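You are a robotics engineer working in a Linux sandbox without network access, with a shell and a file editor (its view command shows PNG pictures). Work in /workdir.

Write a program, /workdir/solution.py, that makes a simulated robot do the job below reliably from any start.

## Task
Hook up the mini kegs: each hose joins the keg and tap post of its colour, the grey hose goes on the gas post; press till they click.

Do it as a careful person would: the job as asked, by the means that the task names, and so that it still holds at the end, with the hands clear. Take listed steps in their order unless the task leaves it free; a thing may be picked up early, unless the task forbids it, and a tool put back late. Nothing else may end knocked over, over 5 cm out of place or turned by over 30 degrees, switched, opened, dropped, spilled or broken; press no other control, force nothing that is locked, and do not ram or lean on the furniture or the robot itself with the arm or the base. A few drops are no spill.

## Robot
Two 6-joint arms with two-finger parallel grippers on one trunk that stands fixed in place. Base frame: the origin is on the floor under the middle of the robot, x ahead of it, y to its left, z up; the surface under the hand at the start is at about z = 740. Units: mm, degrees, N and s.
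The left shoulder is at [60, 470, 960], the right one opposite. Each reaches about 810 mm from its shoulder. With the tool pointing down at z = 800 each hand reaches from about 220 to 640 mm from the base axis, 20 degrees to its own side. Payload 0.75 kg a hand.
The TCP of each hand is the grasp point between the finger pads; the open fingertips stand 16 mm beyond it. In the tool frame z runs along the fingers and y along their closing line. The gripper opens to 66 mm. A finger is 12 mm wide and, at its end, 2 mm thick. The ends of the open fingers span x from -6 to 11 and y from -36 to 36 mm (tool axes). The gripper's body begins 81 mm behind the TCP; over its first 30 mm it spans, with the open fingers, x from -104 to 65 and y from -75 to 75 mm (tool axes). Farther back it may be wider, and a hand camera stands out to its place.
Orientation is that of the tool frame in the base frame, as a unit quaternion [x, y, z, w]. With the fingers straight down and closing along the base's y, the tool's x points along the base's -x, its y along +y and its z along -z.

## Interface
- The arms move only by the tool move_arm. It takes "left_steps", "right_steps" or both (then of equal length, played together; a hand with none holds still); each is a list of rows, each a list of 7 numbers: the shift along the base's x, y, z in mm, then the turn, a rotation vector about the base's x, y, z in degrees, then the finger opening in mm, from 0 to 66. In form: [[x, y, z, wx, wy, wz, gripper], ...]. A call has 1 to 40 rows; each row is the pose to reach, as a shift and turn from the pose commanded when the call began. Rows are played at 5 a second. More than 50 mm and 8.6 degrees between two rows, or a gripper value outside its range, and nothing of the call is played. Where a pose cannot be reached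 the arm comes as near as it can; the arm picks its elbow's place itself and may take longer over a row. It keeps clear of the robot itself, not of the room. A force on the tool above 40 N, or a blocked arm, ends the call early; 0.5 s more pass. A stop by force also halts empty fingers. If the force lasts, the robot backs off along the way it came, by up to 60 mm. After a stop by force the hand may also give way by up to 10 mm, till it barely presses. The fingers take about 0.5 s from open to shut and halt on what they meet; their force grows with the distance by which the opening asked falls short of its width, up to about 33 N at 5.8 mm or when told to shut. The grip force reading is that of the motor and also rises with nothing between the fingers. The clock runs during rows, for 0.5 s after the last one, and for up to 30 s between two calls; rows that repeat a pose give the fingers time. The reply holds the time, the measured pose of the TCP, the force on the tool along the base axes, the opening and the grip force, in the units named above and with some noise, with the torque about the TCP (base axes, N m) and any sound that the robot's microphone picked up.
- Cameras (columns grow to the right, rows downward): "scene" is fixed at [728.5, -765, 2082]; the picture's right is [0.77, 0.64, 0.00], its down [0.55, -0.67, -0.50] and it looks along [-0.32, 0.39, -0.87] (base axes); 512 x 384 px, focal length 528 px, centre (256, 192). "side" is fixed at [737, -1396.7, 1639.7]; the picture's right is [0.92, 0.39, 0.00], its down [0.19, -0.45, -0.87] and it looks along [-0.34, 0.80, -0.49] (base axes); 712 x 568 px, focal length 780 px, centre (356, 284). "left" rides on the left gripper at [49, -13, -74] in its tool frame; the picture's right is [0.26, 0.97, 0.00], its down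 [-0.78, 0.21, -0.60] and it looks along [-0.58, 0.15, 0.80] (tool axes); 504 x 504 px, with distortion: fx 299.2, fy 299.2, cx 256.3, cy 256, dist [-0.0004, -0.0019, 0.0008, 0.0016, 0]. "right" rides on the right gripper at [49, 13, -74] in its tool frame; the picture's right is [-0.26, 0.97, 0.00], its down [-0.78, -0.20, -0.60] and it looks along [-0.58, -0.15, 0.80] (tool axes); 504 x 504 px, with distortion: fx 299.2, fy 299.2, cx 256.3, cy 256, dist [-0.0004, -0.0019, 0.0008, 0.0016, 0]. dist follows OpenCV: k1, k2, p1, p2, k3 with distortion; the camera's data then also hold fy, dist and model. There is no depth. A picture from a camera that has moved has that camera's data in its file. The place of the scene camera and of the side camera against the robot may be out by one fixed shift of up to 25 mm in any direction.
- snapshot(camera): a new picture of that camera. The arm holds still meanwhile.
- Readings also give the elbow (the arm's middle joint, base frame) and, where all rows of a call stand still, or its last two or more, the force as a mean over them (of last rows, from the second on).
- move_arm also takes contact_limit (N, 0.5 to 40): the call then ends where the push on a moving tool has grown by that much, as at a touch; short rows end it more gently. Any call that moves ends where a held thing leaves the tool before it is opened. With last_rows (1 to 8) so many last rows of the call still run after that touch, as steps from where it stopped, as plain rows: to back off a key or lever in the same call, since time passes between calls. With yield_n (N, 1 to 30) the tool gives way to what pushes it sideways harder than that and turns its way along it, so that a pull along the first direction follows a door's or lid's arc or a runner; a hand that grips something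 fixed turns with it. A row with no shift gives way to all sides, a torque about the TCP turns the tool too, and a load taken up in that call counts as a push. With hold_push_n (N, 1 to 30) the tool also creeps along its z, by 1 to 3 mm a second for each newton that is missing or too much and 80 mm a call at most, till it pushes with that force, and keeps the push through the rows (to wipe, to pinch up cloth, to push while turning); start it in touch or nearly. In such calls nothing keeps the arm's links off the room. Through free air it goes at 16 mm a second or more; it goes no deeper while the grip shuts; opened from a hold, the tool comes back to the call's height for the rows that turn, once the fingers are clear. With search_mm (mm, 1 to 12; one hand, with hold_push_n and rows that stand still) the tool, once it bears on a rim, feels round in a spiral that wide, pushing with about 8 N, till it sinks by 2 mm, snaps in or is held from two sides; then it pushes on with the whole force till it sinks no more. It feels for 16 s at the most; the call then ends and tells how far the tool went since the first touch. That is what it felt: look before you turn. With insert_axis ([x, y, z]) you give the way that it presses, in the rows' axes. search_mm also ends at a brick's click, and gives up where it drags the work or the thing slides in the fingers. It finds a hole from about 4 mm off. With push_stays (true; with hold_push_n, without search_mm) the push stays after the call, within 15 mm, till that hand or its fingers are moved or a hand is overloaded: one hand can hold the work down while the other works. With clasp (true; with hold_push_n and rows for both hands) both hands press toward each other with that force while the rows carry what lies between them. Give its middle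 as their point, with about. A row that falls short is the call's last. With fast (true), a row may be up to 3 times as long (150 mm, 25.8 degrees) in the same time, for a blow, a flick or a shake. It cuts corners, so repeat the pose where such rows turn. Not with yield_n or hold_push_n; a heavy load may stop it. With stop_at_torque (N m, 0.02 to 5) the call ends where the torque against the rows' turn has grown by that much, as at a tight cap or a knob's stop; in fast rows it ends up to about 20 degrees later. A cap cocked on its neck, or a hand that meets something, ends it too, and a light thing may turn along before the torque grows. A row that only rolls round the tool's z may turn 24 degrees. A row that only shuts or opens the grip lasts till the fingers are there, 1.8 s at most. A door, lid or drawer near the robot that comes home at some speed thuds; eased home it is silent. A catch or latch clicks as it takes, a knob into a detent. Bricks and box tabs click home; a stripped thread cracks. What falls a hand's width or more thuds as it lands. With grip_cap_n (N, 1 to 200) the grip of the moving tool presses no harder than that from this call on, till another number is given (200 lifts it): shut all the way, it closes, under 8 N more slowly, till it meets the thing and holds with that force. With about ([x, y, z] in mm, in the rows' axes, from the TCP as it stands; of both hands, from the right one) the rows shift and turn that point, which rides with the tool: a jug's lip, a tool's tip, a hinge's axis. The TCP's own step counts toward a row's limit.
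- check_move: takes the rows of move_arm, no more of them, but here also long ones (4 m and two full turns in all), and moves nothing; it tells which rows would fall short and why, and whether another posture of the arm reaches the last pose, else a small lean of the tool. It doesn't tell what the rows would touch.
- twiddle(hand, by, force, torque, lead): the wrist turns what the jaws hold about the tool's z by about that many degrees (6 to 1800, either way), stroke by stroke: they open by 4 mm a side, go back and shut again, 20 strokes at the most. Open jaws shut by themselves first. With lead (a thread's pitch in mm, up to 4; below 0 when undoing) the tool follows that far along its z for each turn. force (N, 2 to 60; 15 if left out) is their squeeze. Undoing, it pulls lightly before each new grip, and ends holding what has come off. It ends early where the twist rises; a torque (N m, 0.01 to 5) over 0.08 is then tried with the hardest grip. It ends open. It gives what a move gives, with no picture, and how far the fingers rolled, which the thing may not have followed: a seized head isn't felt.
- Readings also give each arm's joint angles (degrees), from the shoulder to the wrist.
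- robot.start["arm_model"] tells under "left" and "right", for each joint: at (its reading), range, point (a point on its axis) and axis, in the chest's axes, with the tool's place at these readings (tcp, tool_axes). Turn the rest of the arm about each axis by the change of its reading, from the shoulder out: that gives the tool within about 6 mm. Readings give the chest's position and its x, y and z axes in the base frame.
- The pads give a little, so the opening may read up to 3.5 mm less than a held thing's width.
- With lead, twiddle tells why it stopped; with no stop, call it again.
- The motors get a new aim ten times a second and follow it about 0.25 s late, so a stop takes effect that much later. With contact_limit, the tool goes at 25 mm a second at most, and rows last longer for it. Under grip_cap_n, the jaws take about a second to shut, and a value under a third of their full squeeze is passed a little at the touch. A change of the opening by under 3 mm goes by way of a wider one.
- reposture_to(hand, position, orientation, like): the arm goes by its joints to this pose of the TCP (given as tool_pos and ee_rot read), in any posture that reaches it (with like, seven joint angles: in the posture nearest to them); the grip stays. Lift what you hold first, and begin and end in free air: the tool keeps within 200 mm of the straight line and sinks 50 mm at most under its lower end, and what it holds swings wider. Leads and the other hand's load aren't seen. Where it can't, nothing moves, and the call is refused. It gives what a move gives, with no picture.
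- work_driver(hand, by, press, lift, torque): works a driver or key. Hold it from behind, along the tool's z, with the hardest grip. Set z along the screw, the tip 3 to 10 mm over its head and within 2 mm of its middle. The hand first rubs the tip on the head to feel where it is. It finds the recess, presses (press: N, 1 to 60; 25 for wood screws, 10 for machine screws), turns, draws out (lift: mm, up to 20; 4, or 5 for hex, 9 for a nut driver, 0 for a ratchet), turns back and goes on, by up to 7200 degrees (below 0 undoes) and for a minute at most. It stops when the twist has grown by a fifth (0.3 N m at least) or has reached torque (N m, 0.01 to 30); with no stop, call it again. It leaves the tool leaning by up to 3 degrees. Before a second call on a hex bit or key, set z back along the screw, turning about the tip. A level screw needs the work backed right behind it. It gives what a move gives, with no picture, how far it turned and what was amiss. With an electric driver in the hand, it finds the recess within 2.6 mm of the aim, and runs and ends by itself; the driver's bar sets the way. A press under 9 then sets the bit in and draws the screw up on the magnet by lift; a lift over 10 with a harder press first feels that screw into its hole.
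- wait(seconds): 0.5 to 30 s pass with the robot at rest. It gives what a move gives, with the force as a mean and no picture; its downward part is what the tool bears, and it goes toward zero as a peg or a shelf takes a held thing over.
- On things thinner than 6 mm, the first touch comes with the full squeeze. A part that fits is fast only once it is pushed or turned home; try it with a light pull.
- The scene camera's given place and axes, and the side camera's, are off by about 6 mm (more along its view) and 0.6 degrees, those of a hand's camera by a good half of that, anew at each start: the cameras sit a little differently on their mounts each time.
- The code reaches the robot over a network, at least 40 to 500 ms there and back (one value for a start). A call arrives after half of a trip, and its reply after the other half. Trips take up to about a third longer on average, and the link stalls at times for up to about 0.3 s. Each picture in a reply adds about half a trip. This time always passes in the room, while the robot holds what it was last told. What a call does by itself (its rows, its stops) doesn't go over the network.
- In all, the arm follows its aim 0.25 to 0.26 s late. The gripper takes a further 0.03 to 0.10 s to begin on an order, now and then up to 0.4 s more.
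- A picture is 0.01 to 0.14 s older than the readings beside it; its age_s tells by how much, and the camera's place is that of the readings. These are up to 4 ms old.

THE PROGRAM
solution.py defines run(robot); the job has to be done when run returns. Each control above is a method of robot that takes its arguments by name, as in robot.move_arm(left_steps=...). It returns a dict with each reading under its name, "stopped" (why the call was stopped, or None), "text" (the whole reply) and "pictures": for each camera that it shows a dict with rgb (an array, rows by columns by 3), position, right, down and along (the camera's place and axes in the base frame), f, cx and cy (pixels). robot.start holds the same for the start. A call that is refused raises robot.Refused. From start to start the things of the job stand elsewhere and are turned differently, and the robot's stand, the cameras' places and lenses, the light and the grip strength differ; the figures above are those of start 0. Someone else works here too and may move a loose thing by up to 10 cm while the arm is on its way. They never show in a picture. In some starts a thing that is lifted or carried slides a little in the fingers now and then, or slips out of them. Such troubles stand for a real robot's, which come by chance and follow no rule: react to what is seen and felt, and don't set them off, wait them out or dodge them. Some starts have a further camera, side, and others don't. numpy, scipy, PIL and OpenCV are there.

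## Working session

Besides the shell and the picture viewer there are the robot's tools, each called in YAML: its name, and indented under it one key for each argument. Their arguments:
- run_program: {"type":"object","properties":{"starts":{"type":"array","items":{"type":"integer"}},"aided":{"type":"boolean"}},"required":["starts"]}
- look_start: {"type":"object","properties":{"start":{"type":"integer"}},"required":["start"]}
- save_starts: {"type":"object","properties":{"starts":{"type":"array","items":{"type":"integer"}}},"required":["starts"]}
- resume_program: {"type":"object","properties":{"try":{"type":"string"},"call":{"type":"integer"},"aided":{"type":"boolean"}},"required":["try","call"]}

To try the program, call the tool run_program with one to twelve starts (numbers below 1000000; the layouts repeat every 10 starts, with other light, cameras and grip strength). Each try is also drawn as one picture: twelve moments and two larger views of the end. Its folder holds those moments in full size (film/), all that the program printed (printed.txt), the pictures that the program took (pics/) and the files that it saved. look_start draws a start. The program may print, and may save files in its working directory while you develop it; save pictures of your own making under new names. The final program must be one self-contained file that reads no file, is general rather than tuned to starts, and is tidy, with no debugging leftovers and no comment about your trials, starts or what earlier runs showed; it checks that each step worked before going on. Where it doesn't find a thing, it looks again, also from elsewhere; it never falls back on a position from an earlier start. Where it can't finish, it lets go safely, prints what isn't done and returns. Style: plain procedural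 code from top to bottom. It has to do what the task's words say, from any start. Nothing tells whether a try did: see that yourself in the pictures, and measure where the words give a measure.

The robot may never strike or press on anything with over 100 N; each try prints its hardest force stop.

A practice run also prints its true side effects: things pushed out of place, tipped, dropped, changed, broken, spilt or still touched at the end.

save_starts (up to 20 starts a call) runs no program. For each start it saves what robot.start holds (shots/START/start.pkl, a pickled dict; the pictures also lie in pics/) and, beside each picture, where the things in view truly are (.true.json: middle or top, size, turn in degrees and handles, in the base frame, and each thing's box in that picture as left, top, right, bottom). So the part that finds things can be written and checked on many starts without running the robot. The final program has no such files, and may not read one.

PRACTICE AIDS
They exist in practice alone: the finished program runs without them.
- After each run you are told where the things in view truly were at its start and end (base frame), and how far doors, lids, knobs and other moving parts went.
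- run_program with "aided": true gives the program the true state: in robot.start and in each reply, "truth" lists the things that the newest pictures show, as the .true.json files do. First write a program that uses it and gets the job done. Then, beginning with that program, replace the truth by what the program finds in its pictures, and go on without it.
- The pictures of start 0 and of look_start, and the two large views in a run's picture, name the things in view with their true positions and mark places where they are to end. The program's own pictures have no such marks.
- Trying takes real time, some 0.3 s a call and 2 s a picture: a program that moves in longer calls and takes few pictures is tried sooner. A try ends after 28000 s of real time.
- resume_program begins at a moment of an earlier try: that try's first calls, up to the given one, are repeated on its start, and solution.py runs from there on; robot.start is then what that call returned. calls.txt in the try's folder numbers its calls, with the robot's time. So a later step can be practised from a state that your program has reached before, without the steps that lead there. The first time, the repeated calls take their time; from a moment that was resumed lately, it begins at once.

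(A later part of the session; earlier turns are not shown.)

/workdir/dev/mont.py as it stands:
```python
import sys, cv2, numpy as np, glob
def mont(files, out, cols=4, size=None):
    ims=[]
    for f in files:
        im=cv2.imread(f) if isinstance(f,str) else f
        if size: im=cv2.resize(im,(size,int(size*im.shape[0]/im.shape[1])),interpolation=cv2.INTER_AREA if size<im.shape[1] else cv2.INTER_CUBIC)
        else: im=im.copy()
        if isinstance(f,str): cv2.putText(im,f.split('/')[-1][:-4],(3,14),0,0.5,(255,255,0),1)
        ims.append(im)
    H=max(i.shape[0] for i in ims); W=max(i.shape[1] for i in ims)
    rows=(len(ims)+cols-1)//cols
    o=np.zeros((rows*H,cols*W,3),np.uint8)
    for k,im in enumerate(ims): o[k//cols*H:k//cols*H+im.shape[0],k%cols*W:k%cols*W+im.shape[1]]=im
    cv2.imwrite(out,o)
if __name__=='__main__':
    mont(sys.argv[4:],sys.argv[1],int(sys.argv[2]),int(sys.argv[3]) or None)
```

```bash
cd /workdir; cat src/p6_act.py; cat dev/trace.py
```

```text
# ---------------------------------------------------------------- moving about

PARK = (320, 440, 1020, 0, 0)
SAFE_HEIGHT = TABLE + 245


def leg_cost(arm, first, last, solids, held, ends):
    """The cost of a move by the joints: its length, and how far it nears things, sweeps low or stretches a held hose."""
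    floor = TABLE + 110 if held else SAFE_HEIGHT - 15
    tips = FINGERS[::2] if held is None else np.concatenate([FINGERS[::2], rims(held['place'], held['axis'], COLLAR)[::6]])
    cost, stretch, before = np.abs(last - first).max() / 150, 0.0, forward(arm, first + arm['error'][:6])[0]
    for q in np.linspace(first, last, 2 + int(np.abs(last - first).max() / 5))[1:]:
        pose = forward(arm, q + arm['error'][:6])
        points = np.concatenate([arm_points(arm, q, pose)[::2], pose[0] + tips @ pose[1].T])
        room = min(clearance(points, solids), points[:, 2].min() - TABLE)
        step, before = pose[0] - before, pose[0]
        cost += (np.linalg.norm(step) + 10) / 300 * (1 + 60 * ramp(room, 28, -10) ** 2) + 5 * (room < 0)
        cost += np.linalg.norm(step[:2]) / 40 * ramp(pose[0][2], floor, floor - 90)
        for end in ends:
            stretch = max(stretch, np.linalg.norm(pose[0] + 35 * pose[1] @ held['barb'] - end))
    return cost + 4 * ramp(stretch, 500, 700)


def lifted(arm, pose, height):
    """Joints for a pose raised to a height, and drawn in as far as the arm needs for that."""
    inward = unit((arm['shoulder'] - pose[0]) * [1, 1, 0])
    for back in range(0, 200, 30):
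        q = joints_for(arm, (pose[0] + max(height - pose[0][2], 0) * UP + back * inward, pose[1]))
        if q is not None:
            return q
    return None


def travel(work, arm, goal, held=None):
    """Take a hand to a true pose by the clearest of a few ways; tells whether it got there."""
    if np.linalg.norm(arm['command'][0] - arm['read'][0]) > 30:
        arm['command'] = arm['read']
    here, last = tool_pose(arm), joints_for(arm, goal)
    if last is None:
        return False
    solids, ends, ahead = obstacles(work), other_ends(work, held) if held else [], row_axes(work['posts'])[:, 0]

    def cost(first, last):
        return leg_cost(arm, first, last, solids, held, ends)

    def stops(pose):
        low = pose[0][2] + 45 if held else SAFE_HEIGHT
        front = (pose[0] - ahead * np.clip(pose[0][0] - 330, 0, 80), pose[1])
        ways = [(pose, low), (pose, SAFE_HEIGHT + 65), (front, pose[0][2] if held else low), (front, SAFE_HEIGHT + 65)]
        return [q for way in ways if (q := lifted(arm, *way)) is not None]

    outs = [(0.0, [])] + [(0.3 + cost(arm['joints'], q), [q]) for q in stops(here)]
    ins = [(0.0, [])] + [(0.3 + cost(q, last), [q]) for q in stops(goal)]
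    best = (np.inf, [])
    for known, out, into in sorted([(a + b, out, into) for a, out in outs for b, into in ins], key=lambda way: way[0]):
        if known < best[0]:
            best = min(best, (known + cost((out or [arm['joints']])[0], (into or [last])[0]), out + into), key=lambda way: way[0])
    reply = play(work['robot'], work['arms'], {arm['hand']: by_joints(arm, best[1] + [last], 25.0 if held else 36.0)})
    if reply['stopped'] and not (held and not holds(arm)):
        shift(work, arm, 30 * unit(here[0] - tool_pose(arm)[0] + 10 * UP) + 30 * UP, 10.0)
    return not reply['stopped'] and np.linalg.norm(tool_pose(arm)[0] - goal[0]) < 35


def make_room(work, arm=None):
    """Park every hand but the one that is to work."""
    for other in work['arms'].values():
        if other is not arm and np.linalg.norm(tool_pose(other)[0] - mirrored(other, *PARK)[0]) > 60:
            travel(work, other, mirrored(other, *PARK))


def settle(work, arm, goal, within, tries):
    """Steer till the tool is within a level and a vertical distance of a pose; returns how far it is off."""
    for _ in range(tries):
        reply = steer(work['robot'], work['arms'], arm, goal)
        miss = goal[0] - tool_pose(arm)[0]
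        if reply is None or reply['stopped']:
            return np.inf
        if np.linalg.norm(miss[:2]) < within[0] and abs(miss[2]) < within[1]:
            break
    return np.linalg.norm(miss)


def shift(work, arm, change, step=20.0):
    goal = (arm['command'][0] + change, arm['command'][1])
    return play(work['robot'], work['arms'], {arm['hand']: straight(arm['command'], goal, step)})


def set_grip(work, arm, opening):
    arm['grip'] = opening
    play(work['robot'], work['arms'], {arm['hand']: [arm['command']] * 3})


def let_go(work, arm):
    """Open the fingers and draw them clear."""
    set_grip(work, arm, OPENING)
    pose = tool_pose(arm)
    shift(work, arm, retreat(pose, 70)[0] - pose[0])


def holds(arm):
    return arm['grip'] == 0 and arm['opening'] > 17


# ---------------------------------------------------------------- keeping track of the plugs

def loose_counts(work):
    counts = {colour: sum(key[1] == colour and key not in work['seated'] for key in work['posts']) for colour in COLOURS}
    return {colour: count for colour, count in counts.items() if count}


def take_stock(work, views, y_range=(-640, 640)):
    """Bring the list of loose plugs up to date; those that the views cannot show stay as they were."""
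    counts = loose_counts(work)
    solids = np.concatenate([work['fixed'], *map(plug_solids, work['seated'].values())])
    found = [dict(plug, fresh=len(plug['views']) > 1) for plug in find_plugs(views, counts, solids, y_range)]
    kept = [plug for plug in work['plugs'] if all(gap(plug, other) > 25 for other in found if other['fresh'])
            and (len(seeing(views, middle(plug))) < 2 or not y_range[0] + 30 < plug['place'][1] < y_range[1] - 30)]
    work['plugs'] = []
    for colour, count in counts.items():
        new, old = ([plug for plug in plugs if plug['colour'] == colour] for plugs in (found, kept))
        old.sort(key=lambda plug: -min([gap(plug, other) for other in new], default=0))
        sure = [plug for plug in new if plug['fresh'] and plug['merit'] > 0.25]
        unsure = [plug for plug in new if all(gap(plug, other) > 45 for other in sure + old)]
        work['plugs'] += (sure + old + unsure)[:count]


def view_from(work, arm, camera, spot):
    """A picture of a spot from a given place of the hand's camera; None if the hand cannot get there."""
    ways = []
    for change in range(-135, 136, 45):
        axes = leaning(heading(spot - arm['shoulder']) + change, 10)
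        axes = turn(np.degrees(np.cross(unit(axes @ arm['mount'][1] @ [0, -0.42, 1]), unit(spot - camera)))) @ axes
        pose = (camera - axes @ arm['mount'][0], axes)
        cost = pose_cost(arm, pose, obstacles(work))
        if cost < 3:
            ways.append((cost + np.abs(joints_for(arm, pose) - arm['joints']).max() / 80 + 4 * (1 + axes[2, 2]), pose))
    if ways and travel(work, arm, min(ways, key=lambda way: way[0])[1]):
        return look(work['robot'], arm)
    return None


def views_around(work, spot):
    """Pictures of a spot from three sides, by the nearer hand."""
    arm = min(work['arms'].values(), key=lambda arm: np.linalg.norm(arm['shoulder'] - spot))
    make_room(work, arm)
    arm['grip'] = 66.0
    front, row = max(spot[0] - 140, 235), max(place[0] for place in work['posts'].values())
    back, side = min(front + 190, max(row, spot[0] + 50) - 25), np.sign(tool_pose(arm)[0][1] - spot[1] + 1e-6)
    height, views = max(SAFE_HEIGHT + 65, spot[2] + 160), []
    for x, y in ((back, 120 * side), (front, 0), (back, -120 * side)):
        for share in (1.0, 0.7, 0.4):
            view = view_from(work, arm, np.array([spot[0] + share * (x - spot[0]), spot[1] + share * y, height]), spot)
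            if view:
                views.append(view)
                break
    return views


def inspect(work, plug):
    """Take a close look at the place of a plug, and at the hoses around it."""
    spot = middle(plug)
    views = views_around(work, spot)
    work['plugs'] = [other for other in work['plugs'] if other is not plug]
    if views:
        take_stock(work, views, (spot[1] - 170, spot[1] + 170))


def search(work):
    """Look over the whole table again."""
    make_room(work)
    for arm in work['arms'].values():
        arm['grip'] = 66.0
    work['plugs'] = []
    take_stock(work, survey(work['robot'], work['arms']))


# ---------------------------------------------------------------- taking a plug and pressing it home

def take(work, job):
    """Pick up a plug; returns how it sits in the hand, or None if the hand has come away empty."""
    arm, plug, grasp = job['arm'], job['plug'], job['grasp']
    pose = grasp_pose(plug, grasp)[0]
    arm['grip'] = OPENING
    if not travel(work, arm, retreat(pose, 62)):
        return None
    view = look(work['robot'], arm)
    place, axis, quality = fit_plug([view], plug['colour'], plug['place'], plug['axis'], (9, 9, 1.5, 3, 3), 6.0)
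    if quality < 0.5:
        return None
    barb = find_barb([view], plug['colour'], place, axis)[0]
    if angle_between(barb, plug['barb']) > 14:
        barb = unit(plug['barb'] - (plug['barb'] @ axis) * axis)
    plug = dict(plug, place=place, axis=axis, barb=barb)
    pose, held = grasp_pose(plug, grasp)
    there = settle(work, arm, retreat(pose, 32), (2, 5), 3) < 8 and settle(work, arm, pose, (1.5, 1.2), 4) < 4
    if there and arm['opening'] < OPENING + 1.2:
        reached = tool_pose(arm)
        set_grip(work, arm, 0.0)
        if abs(arm['opening'] - held['width']) < 2.5:
            shift(work, arm, 65 * UP)
            if holds(arm):
                slip = reached[1].T @ (pose[0] - reached[0]) * [1, 0, 1]
                return dict(held, place=held['place'] + slip)
    let_go(work, arm)
    return None


def put_down(work, arm, held, plug, key):
    """Set a held plug down on an open part of the table; returns where it is."""
    pose = best_stand(work, arm, held, plug, key, free_spots(work, plug, key))[1]
    if pose and travel(work, arm, (pose[0] + 60 * UP, pose[1]), held) and holds(arm):
        held = fit_in_hand(look(work['robot'], arm), held) or held
        pose = best_stand(work, arm, held, plug, key, [(0, in_room(held, pose)['place'] * [1, 1, 0] + TABLE * UP)])[1] or pose
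        if travel(work, arm, (pose[0] + 40 * UP, pose[1]), held):
            settle(work, arm, (pose[0] + 12 * UP, pose[1]), (3, 4), 2)
            settle(work, arm, (pose[0] - 2 * UP, pose[1]), (3, 1.5), 2)
    left = in_room(held, tool_pose(arm))
    let_go(work, arm)
    return left


def press(work, arm, pose, post):
    """Press a plug that hovers over its post down till it clicks; tells whether it then stands a light pull."""
    def push(force):
        goal = forward(arm, base + deflection(arm, post + 10 * UP, np.array(force, float)))
        return play(work['robot'], work['arms'], {arm['hand']: straight(arm['command'], goal, 9.0)})

    arm['clicked'] = False
    steer(work['robot'], work['arms'], arm, (pose[0] + 11 * UP, pose[1]), 5.0)
    height = tool_pose(arm)[0][2] - pose[0][2]
    base = inverse(arm, (arm['command'][0] - min(height, 16) * UP, arm['command'][1]))
    if base is None:
        return False
    for force in (0, 8, 15, 21, 27, 33, 39, 45):
        stopped = push((0, 0, -force))['stopped']
        height = tool_pose(arm)[0][2] - pose[0][2]
        jammed = height < -9 or (height > 16 and force > 10) or stopped or not holds(arm)
        if arm['clicked'] or jammed or np.linalg.norm(arm['force']) > 30:
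            break
    for angle in range(0, 360, 90):
        if not arm['clicked'] and not jammed:
            jammed = push(5 * towards(angle) - force * UP)['stopped']
    push((0, 0, 0))
    height = tool_pose(arm)[0][2]
    push((0, 0, 12))
    fast = arm['clicked'] and tool_pose(arm)[0][2] - height < 4
    if fast:
        push((0, 0, 0))
    return fast


def connect(work, arm, held, key):
    """Carry a held plug to its post and press it home; returns the hold, and whether the plug is on."""
    post = work['posts'][key]
    for attempt in range(4):
        cost, azimuth = best_seat(work, arm, held, key, {})
        if cost == np.inf or not holds(arm):
            break
        pose = upright_pose(held, post, azimuth)
        hover = (pose[0] + 58 * UP - 10 * unit(pose[1][:, 0] * [1, 1, 0]), pose[1])
        if not travel(work, arm, retreat(pose, 60) if joints_for(arm, hover) is None else hover, held) or not holds(arm):
            continue
        view = look(work['robot'], arm)
        seen = fit_in_hand(view, held)
        if seen is None and held['width'] > 2 * BODY[2]:
            break
        held = seen or held
        carried = in_room(held, view['tool'])
        covers = [rims(carried['place'], carried['axis'], part, 1.5) for part in (COLLAR, BODY)]
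        seen, quality = fit_post([view], key[1], post, (5, 5, 2), 5.0, covers)
        target = seen if quality > 0.5 else post
        swung = angle_between(carried['axis'], UP)
        pose = upright_pose(held, target, heading(carried['barb']))
        if swung > 15 or pose_cost(arm, pose, without_post(obstacles(work), post)) == np.inf:
            continue
        if settle(work, arm, (pose[0] + 28 * UP, pose[1]), (1.0, 4), 5) > 6 or not holds(arm):
            continue
        if press(work, arm, pose, target):
            return held, True
        settle(work, arm, (pose[0] + 40 * UP, pose[1]), (5, 12), 2)
    return held, False


def is_seated(views, key, post):
    """Whether the views show a plug of the right colour standing on a post."""
    views = seeing(views, post + 30 * UP)
    return hunt(lambda places, axes: plug_scores(views, key[1], places, axes), np.tile(post, (6, 1)), np.tile(UP, (6, 1)), 2.5, 1.0)[2] > 0.2


def do_job(work, job):
    arm, plug, key = job['arm'], job['plug'], job['key']
    make_room(work, arm)
    held = take(work, job)
    for other in work['plugs']:
        other['fresh'] = False
    if held is None:
        work['failed'].append(grasp_pose(plug, job['grasp'])[0])
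        return
    work['plugs'] = [other for other in work['plugs'] if other is not plug]
    held = fit_in_hand(look(work['robot'], arm), held) or held
    held, done = (held, False) if job['stand'] else connect(work, arm, held, key)
    left = in_room(held, tool_pose(arm))
    if done:
        let_go(work, arm)
        work['seated'][key] = dict(left, place=work['posts'][key], axis=UP)
        return
    if holds(arm):
        left = put_down(work, arm, held, plug, key)
        work['stood'].append(key)
    else:
        left = dict(left, place=left['place'] * [1, 1, 0] + TABLE * UP, axis=UP)
    work['plugs'].append(dict(plug, place=left['place'], axis=left['axis'], barb=left['barb'], fresh=False))


# ---------------------------------------------------------------- the job

def get_ready(robot):
    """Calibrate the arms and find the posts and plugs; None if that fails even after a second look."""
    arms, views = {hand: make_arm(robot.start, hand) for hand in HANDS}, []
    for _ in range(2):
        views += survey(robot, arms)
        posts = find_posts(views) if calibrate(arms, views) else {}
        if len(posts) == 7:
            work = dict(robot=robot, arms=arms, posts=posts, fixed=fixed_solids(posts), plugs=[], seated={}, failed=[], stood=[])
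            take_stock(work, views)
            for plug in work['plugs']:
                plug['fresh'] = False
            return work
    return None


def run(robot):
    work = get_ready(robot)
    if work is None:
        print('Nothing is hooked up: the posts were not found.')
        return
    searched, jobs = True, 0
    while len(work['seated']) < len(work['posts']) and jobs < 30:
        complete = len(work['plugs']) + len(work['seated']) == len(work['posts'])
        job = choose_job(work) if complete or searched else None
        if job is None and searched:
            break
        if job is None:
            search(work)
            searched = True
        elif not job['plug']['fresh']:
            inspect(work, job['plug'])
            jobs += 0.25
        else:
            do_job(work, job)
            searched, jobs = False, jobs + 1
    make_room(work)
    missing = [' '.join(key[::-1]) for key in work['posts'] if key not in work['seated']]
    print('Not hooked up: ' + ', '.join(missing) if missing else 'All plugs have clicked home.')


# ---- development trace
import time as _time, pickle as _pickle
np.set_printoptions(precision=1, suppress=True, linewidth=220)
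_LOG = open('dbg.txt', 'w'); _S = dict(clock=0, pic=0, t0=_time.time(), views=[])
def _log(*a): print('%4.0f' % _S['clock'], *a, file=_LOG, flush=True)
def _pl(p): return '%s%s t%.0f b%.0f m%.2f' % (p['colour'][0:3], np.round(middle(p)).astype(int), angle_between(p['axis'], UP), heading(p['barb']), p.get('merit', 0))
def _hd(h): return None if h is None else 'pad%s lean%.0f roll%.1f q%.2f' % (np.array([np.cross(h['axis'], PAD - h['place'])[1], h['place'][1], (PAD - h['place']) @ h['axis']]), np.degrees(np.arctan2(-h['axis'][0], -h['axis'][2])), np.degrees(h['axis'][1]), h.get('quality', 0))
def _wrap(name, after):
    inner = globals()[name]
    def outer(*a, **k):
        t = _time.process_time(); r = inner(*a, **k); after(r, _time.process_time() - t, *a, **k); return r
    globals()[name] = outer
def _play(r, t, robot, arms, paths, **k):
    _S['clock'] = r['clock']
    if r['stopped'] or r.get('heard', 'snap') != 'snap': _log('    !', list(paths), str(r['stopped']).replace('the force on the tool passed its limit at', '').replace('stopped in ', '').replace('; the commanded pose is now the measured one', '').split('(the read')[0], r.get('heard'), *['%s %s' % (tool_pose(arms[h])[0], arms[h]['opening']) for h in paths])
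    if _S.get('press'):
        a, p = _S['press']; _S['trace'].append('%s%.0f' % (tool_pose(a)[0] - p[0], a['force'][2]))
_wrap('play', _play)
def _look(r, t, robot, arm):
    _S['views'].append({k: v for k, v in r.items()}); r['n'] = _S['views'][-1]['n'] = _S['pic']; _S['pic'] += 1
    _S['views'][-1]['truth'] = _S.get('truth'); _S['views'][-1]['clock'] = _S['clock']
    _S['views'][-1]['rgb'] = cv2.imencode('.jpg', r['rgb'], [1, 96])[1]
_wrap('look', _look)
def _ready(r, t, robot):
    _S['work'] = r
    if r:
        for v in _S['views']: place_view(r['arms'][v['hand']], v)
        _log('ready %.0fs' % t, {k[0][0] + k[1][0]: np.round(p).astype(int).tolist() for k, p in r['posts'].items()})
_wrap('get_ready', _ready)
_wrap('take_stock', lambda r, t, work, views, *a: _log(' stock %.1fs' % t, [v['n'] for v in views][-3:], '; '.join(_pl(p) for p in work['plugs'] if p['fresh']), '| old', sum(not p['fresh'] for p in work['plugs'])))
_wrap('choose_job', lambda r, t, work: _log('JOB %.1fs' % t, r and (r['key'], r['arm']['hand'], r['grasp'], 'STAND' * r['stand'], '%.1f' % r['cost'], _pl(r['plug']))) if r is None or r['plug']['fresh'] else None)
_wrap('travel', lambda r, t, work, arm, goal, *a, **k: None if r else _log('  travel FAILED', goal[0], tool_pose(arm)[0]))
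_wrap('settle', lambda r, t, work, arm, goal, within, tries: _log('  settle off', goal[0] - tool_pose(arm)[0], within) if r > np.hypot(*within) + .5 else None)
_wrap('fit_plug', lambda r, t, views, c, place, axis, spread, *a: _log('  refit #%d' % views[0]['n'], r[0] - place, 'q%.2f' % r[2]) if spread[0] == 9 else None)
_wrap('set_grip', lambda r, t, work, arm, o: _log('  grip %.1f' % arm['opening']) if o == 0 else None)
_wrap('take', lambda r, t, *a: r or _log('  take FAILED'))
_wrap('fit_in_hand', lambda r, t, view, held: _log('  hand #%d open%.1f' % (view['n'], view['opening']), _hd(r)))
_wrap('fit_post', lambda r, t, views, c, place, *a: _log('  post', r[0] - place, 'q%.2f' % r[1]) if a else None)
_wrap('put_down', lambda r, t, *a: _log('  put down', _pl(r)))
_wrap('search', lambda r, t, *a: _log('SEARCHED'))
_press = press
def press(work, arm, pose, *a):
    _S['press'], _S['trace'] = (arm, pose), []
    r = _press(work, arm, pose, *a); _S['press'] = None
    _log('  PRESS', r, ' '.join(_S['trace'][-5:-3] if r else _S['trace'][:1] + _S['trace'][2:-2:2]), 'n%d' % len(_S['trace'])); return r
class _Proxy:
    def __init__(s, r): s.r = r
    def __getattr__(s, n): return getattr(s.r, n)
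    def snapshot(s, **k):
        r = s.r.snapshot(**k); _S['truth'] = r.get('truth'); return r
_run = run
def run(robot):
    try: _run(_Proxy(robot))
    finally:
        w = _S.get('work') or {}
        _log('END real %.0fs pics %d seated %d' % (_time.time() - _S['t0'], _S['pic'], len(w.get('seated', []))))
        _pickle.dump((w.get('arms'), w.get('posts'), _S['views']), open('views.pkl', 'wb'))
```

```bash
cd /workdir; cat dev/lib.py; cat dev/show.py; cat dev/ed.py; cat dev/t19.py; ls runs/021_start120; cat runs/021_start120/dbg.txt | cut -c1-210 | head -120
```

```text
import pickle, sys, glob, time
sys.path.insert(0,'/workdir/dev')
for _f in sorted(glob.glob('/workdir/src/p*.py')): exec(compile(open(_f).read(),_f,'exec'))
from mont import mont
np.set_printoptions(precision=1,suppress=True,linewidth=200)
def unpack(views):
    for v in views: v['rgb']=cv2.imdecode(v['rgb'],1)
    return views
def load(n):
    arms,views,truth=pickle.load(open(f'/workdir/cache/survey{n}.pkl','rb'))
    return arms,unpack(views),truth
def true_plugs(truth):
    out=[]
    for t in truth:
        if 'plug' in t['name']:
            b=towards(t['yaw']-90); out.append((t['name'].split()[0],np.array(t['centre'])-4.5*b,t['yaw']-90,t['tilt']))
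    return out
def bgr(v): return np.ascontiguousarray(v['rgb'][...,::-1])
def crop(v,p,half=60,size=220):
    px=project(v,p); s=v['focal'][0]/np.linalg.norm(v['camera'][0]-p)*half; k=size/2/s
    M=np.array([[k,0,size/2-px[0]*k],[0,k,size/2-px[1]*k]])
    return cv2.warpAffine(bgr(v),M,(size,size),flags=cv2.INTER_CUBIC),lambda P:(project(v,P)*k+M[:,2])
def draw_plug(im,f,pl,col=(0,255,0)):
    for part in (COLLAR,CAP):
        cv2.polylines(im,[cv2.convexHull((f(rims(pl['place'],pl['axis'],part))*8).astype(np.int32))],True,col,1,cv2.LINE_AA,3)
    if pl.get('barb') is not None:
        b=pl['place']+32*pl['axis']; cv2.polylines(im,[(f(np.array([b+12*pl['barb'],b+35*pl['barb']]))*8).astype(np.int32)],False,(255,0,255),1,cv2.LINE_AA,3)
def load_run(name):
    arms,posts,V=pickle.load(open(glob.glob(f'/workdir/runs/{name}*/views.pkl')[0],'rb'))
    for v in V: v['rgb']=cv2.imdecode(v['rgb'],1)
    return arms,posts,V
def mark(v,plugs):
    im=bgr(v).copy()
    for p in plugs:
        if project(v,middle(p)).min()>0: draw_plug(im,lambda P:project(v,P),p)
    cv2.putText(im,str(v.get('n','')),(5,20),0,.7,(255,255,0),2)
    return im
HC=[(40,40,255),(0,220,255),(255,120,30),(200,200,200)]
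def cloud(P,C,spot,half=110,k=1.5,plugs=()):
    n=int(2*half*k); top=np.zeros((n,n,3),np.uint8)+30; side=np.zeros((int(150*k),n,3),np.uint8)+50
    for i in np.argsort(P[:,2]):
        p=P[i]-spot; cv2.circle(top,(int(n/2-p[1]*k),int(n/2-p[0]*k)),2,tuple(c*(.45+.55*min(1,(P[i,2]-TABLE)/70)) for c in HC[C[i]]),-1)
        cv2.circle(side,(int(n/2-p[1]*k),int(side.shape[0]-(P[i,2]-TABLE)*k-3)),2,HC[C[i]],-1)
    for pl in plugs:
        draw_plug(top,lambda Q:n/2-(Q-spot)[...,1::-1]*k,pl); draw_plug(side,lambda Q:np.stack([n/2-(Q-spot)[...,1]*k,side.shape[0]-3-(Q[...,2]-TABLE)*k],-1),pl)
    return np.vstack([top,side])
# python dev/show.py RUN 1,2,3 [cols] [size]
exec(open('/workdir/dev/lib.py').read())
arms,posts,V=load_run(sys.argv[1])
ns=[int(x) for x in sys.argv[2].split(',')]
cols=int(sys.argv[3]) if len(sys.argv)>3 else 3
ims=[]
for n in ns:
    im=bgr(V[n]).copy(); cv2.putText(im,str(n),(5,20),0,.7,(255,255,0),2); ims.append(im)
while len(ims)%cols: ims.append(ims[0]*0)
out=np.vstack([np.hstack(ims[i:i+cols]) for i in range(0,len(ims),cols)])
if len(sys.argv)>4: out=cv2.resize(out,None,fx=float(sys.argv[4]),fy=float(sys.argv[4]),interpolation=cv2.INTER_AREA)
cv2.imwrite('/workdir/v/a.png',out)
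def sub(f,*pairs):
    f='/workdir/'+f; s=open(f).read()
    for a,b in pairs:
        assert a in s,(f,a)
        s=s.replace(a,b)
    open(f,'w').write(s)
def swap(f,first,last,new):
    f='/workdir/'+f; s=open(f).read(); a=s.index(first); b=s.index(last,a+1) if last else len(s)
    open(f,'w').write(s[:a]+new+s[b:])
exec(open('/workdir/dev/lib.py').read())
name=sys.argv[1]; st=name.split('start')[1]
start=pickle.load(open(f'shots/{st}/start.pkl','rb'))
arms={h:make_arm(start,h) for h in HANDS}
_,_,V=load_run(name); V=V[:20]
print(calibrate(arms,V),[arms[h]['error'] for h in HANDS])
print([fit_mount(arms[h],[v for v in V if v['hand']==h]) for h in HANDS])
_fp=fit_post
def fit_post(*a):
    r=_fp(*a); print(a[1],a[2],r); return r
print(find_posts(V).keys())
mont([bgr(v) for v in V[12:20]],'v/a.png',4,380)
pickle.dump((arms,[{k:(cv2.imencode('.png',x)[1] if k=='rgb' else x) for k,x in v.items() if k not in('maps','clear')} for v in V],None),open(f'cache/survey{st}.pkl','wb'))
calls.txt
dbg.txt
film
film.png
pics
printed.txt
solution.py
views.pkl
  45  stock 3.2s [17, 18, 19] red[318 247 761] t0 b147 m0.53; red[ 315 -315  762] t3 b68 m0.46; yel[304 210 764] t3 b-115 m0.55; yel[ 297 -350  762] t1 b-58 m0.49; blu[375 181 762] t0 b28 m0.56; blu[ 371 -379  
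  45 ready 39s {'kr': [484, -44, 920], 'kb': [486, 219, 919], 'ky': [486, 88, 918], 'tr': [483, -174, 824], 'tb': [482, -244, 823], 'ty': [482, -314, 822], 'tg': [481, -384, 822]}
  91  stock 2.5s [20, 21, 22] red[ 315 -315  762] t2 b69 m0.53; yel[ 297 -350  762] t2 b-58 m0.50; blu[ 371 -379  763] t8 b69 m0.40; gre[ 339 -365  765] t11 b-36 m0.30 | old 3
  91 JOB 2.4s (('tap', 'grey'), 'right', (24, 15, 210, 0), 'STAND', '5.5', 'gre[ 339 -365  765] t11 b-36 m0.30')
 106   refit #23 [ 1.3 -0.   0.2] q0.61
 111   grip 23.4
 112   hand #24 open23.4 pad[-1.5 -2.4 19. ] lean3 roll6.0 q0.65
 120   hand #25 open23.4 pad[-1.9 -2.7 19.4] lean2 roll6.2 q0.61
 129   put down gre[ 351 -463  765] t0 b-180 m0.00
 141  stock 2.4s [26, 27, 28] red[ 315 -315  762] t3 b72 m0.55; yel[ 298 -349  762] t1 b-56 m0.53; gre[ 350 -468  763] t10 b-122 m0.39 | old 3
 192  stock 4.2s [46, 47, 48] red[318 247 761] t0 b146 m0.52; red[ 315 -315  762] t3 b72 m0.48; yel[303 209 764] t4 b-113 m0.55; yel[ 298 -349  763] t0 b-56 m0.48; blu[374 -40 763] t0 b1 m0.54; gre[ 350 -470  7
 192 SEARCHED
 212  stock 1.1s [49, 50, 51] red[318 247 761] t0 b146 m0.52; red[ 315 -315  762] t3 b72 m0.48; yel[303 209 764] t4 b-113 m0.55; yel[ 298 -349  763] t0 b-56 m0.48; blu[ 336 -503  762] t1 b-24 m0.44; blu[374 -40
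 212 JOB 2.4s (('tap', 'blue'), 'right', (24, 15, 150, -12), '', '3.2', 'blu[ 336 -503  762] t1 b-24 m0.44')
 227   refit #52 [0.8 0.  0.4] q0.82
 234   grip 23.2
 236   hand #53 open23.3 pad[ 5.4  1.7 23.2] lean15 roll-3.9 q0.81
 245   hand #54 open23.1 pad[ 5.8  1.6 23.4] lean15 roll-3.0 q0.85
 245   post [-0.6  0.5  0.7] q0.97
 259   PRESS True [0.4 0.  4. ]16 [ 0.1  0.1 -0.1]15 n7
 274  stock 1.6s [55, 56, 57] blu[372 -42 763] t1 b13 m0.54 | old 5
 274 JOB 0.2s (('keg', 'blue'), 'left', (25, 30, 345, 0), '', '0.5', 'blu[372 -42 763] t1 b13 m0.54')
 286   refit #58 [0.3 0.2 0.5] q0.99
 293   grip 23.3
 295   hand #59 open23.3 pad[ 1.  -0.2 24.1] lean30 roll0.2 q0.41
 303   hand #60 open23.3 pad[ 1.2 -0.  24.3] lean29 roll-0.1 q0.89
 303   post [-0.1 -0.4  1. ] q1.00
 315   PRESS True [0.7 0.6 1.9]15 [ 1.1  0.2 -2.2]21 n8
 335  stock 2.2s [61, 62, 63] red[ 315 -315  762] t3 b72 m0.55; yel[ 298 -349  762] t0 b-56 m0.49; gre[ 304 -456  755] t88 b-85 m0.41 | old 2
 335 JOB 0.2s (('tap', 'red'), 'right', (23, 0, 0, 0), '', '0.4', 'red[ 315 -315  762] t3 b72 m0.55')
 345   refit #64 [-0.  -0.1  0.5] q0.83
 350   grip 23.3
 352   hand #65 open23.3 pad[-0.7  0.7 21.9] lean-0 roll-0.4 q0.75
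 356   hand #66 open23.3 pad[-0.4  0.7 21.7] lean-1 roll-0.9 q0.73
 356   post [ 0.3  0.1 -0. ] q0.38
 375   PRESS False [-0.3  0.  12.9]3 [-0.6  0.2  4.6]16 [-1.   0.1  1.3]26 [-0.7  0.1  0.3]34 [-0.8  0.1 -0.1]35 [-1.   0.1 -0.9]31 n13
 378   hand #67 open23.1 pad[ 0.5  0.4 16. ] lean-2 roll0.5 q0.93
 378   post [ 0.6 -0.1  0.2] q0.52
 392   PRESS False [-0.4  0.7 15.6]9 [-0.7  0.3  7. ]28 [-0.7  0.2  6.7]27 [-0.7  0.2  6.2]33 n10
 396   hand #68 open23.1 pad[ 0.5  0.4 16. ] lean-2 roll0.5 q0.91
 396   post [ 0.7 -0.2  0.2] q0.56
 412   PRESS False [-1.1  0.3 13.5]5 [-1.   0.   7.6]23 [-0.7  0.   6.7]31 [-0.3  0.2  5.9]34 [-0.6  0.1  5.8]30 n11
 416   hand #69 open22.9 pad[ 0.5  0.4 15.9] lean-3 roll0.6 q0.92
 416   post [ 0.6 -0.1  0.2] q0.47
 432   PRESS False [-0.1 -0.2 13.1]6 [-0.1 -0.3  7.1]23 [-0.2 -0.2  6.3]31 [-0.1 -0.1  6. ]33 [-0.4 -0.2  5.7]32 n11
 439   hand #70 open22.9 pad[ 0.1  0.4 16.5] lean-2 roll0.1 q0.98
 449   put down red[ 354 -214  765] t0 b-153 m0.00
 473  stock 2.8s [71, 72, 73] red[ 359 -212  762] t1 b174 m0.56; yel[ 396 -205  759] t78 b70 m0.48 | old 3
 492  stock 2.1s [74, 75, 76] red[301 240 767] t32 b147 m0.56; red[ 359 -212  762] t1 b174 m0.56; yel[306 210 762] t0 b-137 m0.56; yel[ 396 -205  759] t78 b70 m0.48 | old 1
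 492 JOB 1.2s (('keg', 'yellow'), 'left', (25, 30, 210, 12), '', '2.7', 'yel[306 210 762] t0 b-137 m0.56')
 499   refit #77 [0.2 1.3 0.8] q0.92
 507   grip 23.3
 509   hand #78 open22.8 pad[ 0.5 -0.1 24.5] lean29 roll0.6 q0.85
 514   hand #79 open22.8 pad[ 0.5 -0.3 25. ] lean28 roll0.8 q0.57
 514   post [-0.4  0.1  0.8] q0.68
 527   PRESS True [0.6 0.3 4.2]13 [ 0.5  0.3 -0.8]16 n7
 546  stock 1.4s [80, 81, 82] red[ 356 -208  761] t1 b158 m0.56; yel[ 395 -207  758] t82 b60 m0.47 | old 2
 546 JOB 0.4s (('tap', 'red'), 'right', (24, 15, 195, 0), '', '0.4', 'red[ 356 -208  761] t1 b158 m0.56')
 554   refit #83 [-0.1  0.6  0.3] q0.89
 560   grip 22.9
 562   hand #84 open22.9 pad[-1.4  0.  22.6] lean14 roll0.1 q0.87
 565   hand #85 open22.9 pad[-1.2  0.1 22.5] lean14 roll-0.0 q0.89
 565   post [ 0.1 -0.5  0.1] q0.57
 587   PRESS False [ 0.6  1.2 15.7]2 [1.5 1.4 4.8]16 [0.6 1.1 2.1]22 [0.  0.9 1.3]31 [0.3 0.9 0.7]34 [-0.7  0.9  0.6]30 n13
 590   hand #86 open23.6 pad[-1.4  0.2 21.2] lean13 roll-0.4 q0.82
 590   post [-0.4 -0.2  0.1] q0.71
 608   PRESS False [ 0.7  0.1 11.6]3 [1.1 0.8 3.7]18 [0.8 1.  3.1]27 [0.6 1.2 2.4]32 [0.6 1.2 2.1]35 [0.4 0.8 1.9]32 n13
 611   hand #87 open23.6 pad[-1.1  0.3 20.8] lean12 roll-0.5 q0.82
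 611   post [-0.3  0.1  0.7] q0.76
 629   PRESS False [ 0.2 -0.2 12. ]1 [0.5 0.6 3.7]16 [0.2 0.6 3. ]25 [0.3 0.5 1.8]34 [-0.   0.4  1.6]36 [-0.1  0.1  1.3]30 n13
 632   hand #88 open22.9 pad[-0.8  0.3 20.7] lean10 roll-0.6 q0.76
 632   post [-0.4 -0.3  0.2] q0.74
 651   PRESS False [ 1.2  0.8 12.3]3 [0.3 0.9 3.8]18 [0.3 1.  3.1]25 [0.3 0.9 2.5]31 [0.  0.8 2.1]29 n12
 656   hand #89 open23.3 pad[-0.6  0.3 20.1] lean9 roll-0.5 q0.71
 666   put down red[ 355 -111  764] t0 b-117 m0.00
 678  stock 1.0s [90, 91, 92] red[ 348 -114  764] t10 b-135 m0.51; yel[376 -94 755] t96 b48 m0.54 | old 2
 678 JOB 0.2s (('tap', 'red'), 'right', (23, 0, 195, 0), '', '0.0', 'red[ 348 -114  764] t10 b-135 m0.51')
 685   refit #93 [-0.1  0.2  0.7] q0.71
 693   grip 23.3
 694   hand #94 open23.3 pad[ 0.1  0.3 21.6] lean1 roll0.5 q0.56
 698   hand #95 open23.3 pad[ 0.1 -0.2 20.8] lean1 roll-0.0 q0.73
 698   post [-0.2  0.3  0.4] q0.67
 716   PRESS False [ 0.4  0.6 13.4]2 [3.7 0.8 6.3]20 [3.4 0.5 4.5]29 [1.6 0.  1.1]31 [ 1.5  0.3 -0.2]32 [ 1.2  0.1 -0.6]35 n13
 719   hand #96 open23.0 pad[ 0.5 -0.1 19.7] lean1 roll0.3 q0.76
 719   post [0.2 0.5 0. ] q0.50
 737   PRESS False [-0.4  0.8 15.4]1 [0.3 0.2 3.8]15 [0.5 0.1 2.7]24 [0.5 0.3 1.6]31 [0.7 0.4 1.1]34 [0.2 0.4 0.9]33 n13
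 740   hand #97 open23.0 pad[ 0.9 -0.  19.1] lean1 roll0.3 q0.79
 740   post [0.2 0.5 0. ] q0.50
 758   PRESS False [ 1.9 -0.5 14.2]2 [0.4 0.4 3.5]16 [0.5 0.4 3. ]25 [0.6 0.5 1.8]34 [0.7 0.7 1.6]34 [0.5 0.5 1.4]35 n13
 761   hand #98 open23.2 pad[ 1.1  0.  18.6] lean1 roll0.3 q0.76
 761   post [0.2 0.6 0. ] q0.52
 781   PRESS False [ 0.9  0.1 13.7]6 [ 0.4 -0.3  4.4]20 [ 0.4 -0.1  3.4]27 [ 0.3 -0.1  2.2]31 [ 0.3 -0.1  2. ]35 n12
 786   hand #99 open23.1 pad[ 1.3  0.1 18.5] lean2 roll0.2 q0.75
 796   put down red[ 353 -193  764] t0 b-152 m0.00
 807  stock 1.4s [100, 101, 102] red[ 343 -190  765] t14 b-157 m0.53; yel[ 395 -185  772] t53 b150 m0.46 | old 2
 807 JOB 0.2s (('tap', 'yellow'), 'right', (25, 45, 345, 0), '', '2.3', 'yel[ 395 -185  772] t53 b150 m0.46')
 811   refit #103 [0.2 0.4 0.2] q0.90
 817   grip 23.0
 819   hand #104 open23.0 pad[ 0.6  0.1 23.8] lean45 roll0.1 q0.94
 824   hand #105 open23.0 pad[-0.1 -0.  24.2] lean45 roll0.1 q0.90
 824   post [0. 0. 0.] q0.00
 837   PRESS True [ 1.7 -0.1  3.3]16 [ 0.9 -0.2 -0.9]16 n7
 852  stock 1.3s [106, 107, 108] red[ 441 -342  763] t62 b126 m0.22 | old 2
 869  stock 0.9s [109, 110, 111] red[296 130 765] t54 b83 m0.59; red[ 441 -342  763] t62 b126 m0.22 | old 1
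 869 JOB 0.6s (('keg', 'red'), 'left', (7, 70, 0, 0), '', '4.1', 'red[296 130 765] t54 b83 m0.59')
 880   refit #112 [-1.2 -1.5 -0.1] q0.59
 887   grip 29.0
 888   hand #113 open29.0 pad[1.  0.3 7.5] lean52 roll-2.4 q1.00
 896   hand #114 open28.9 pad[0.5 0.5 7.7] lean52 roll-2.4 q1.00
 896   post [0.8 2.2 0.9] q0.80
 910   PRESS True [ 0.7 -0.   1.6]18 [ 0.3 -0.3 -2.2]20 n8
 913 JOB 0.3s None
 963  stock 2.5s [132, 133, 134] gre[ 304 -456  755] t91 b-90 m0.44 | old 0
 963 SEARCHED
 963 JOB 0.4s (('tap', 'grey'), 'right', (7, -90, 180, 0), 'STAND', '14.1', 'gre[ 304 -456  755] t91 b-90 m0.44')
 972   refit #135 [ 0.4  0.6 -1.5] q0.97
 978   grip 28.5
 980   hand #136 open28.5 pad[0.4 0.1 6.1] lean-90 roll0.7 q0.92
 982   hand #137 open28.5 pad[ 0.4 -0.   6. ] lean-89 roll0.9 q0.92
 990   put down gre[ 336 -442  754] t91 b-88 m0.00
```

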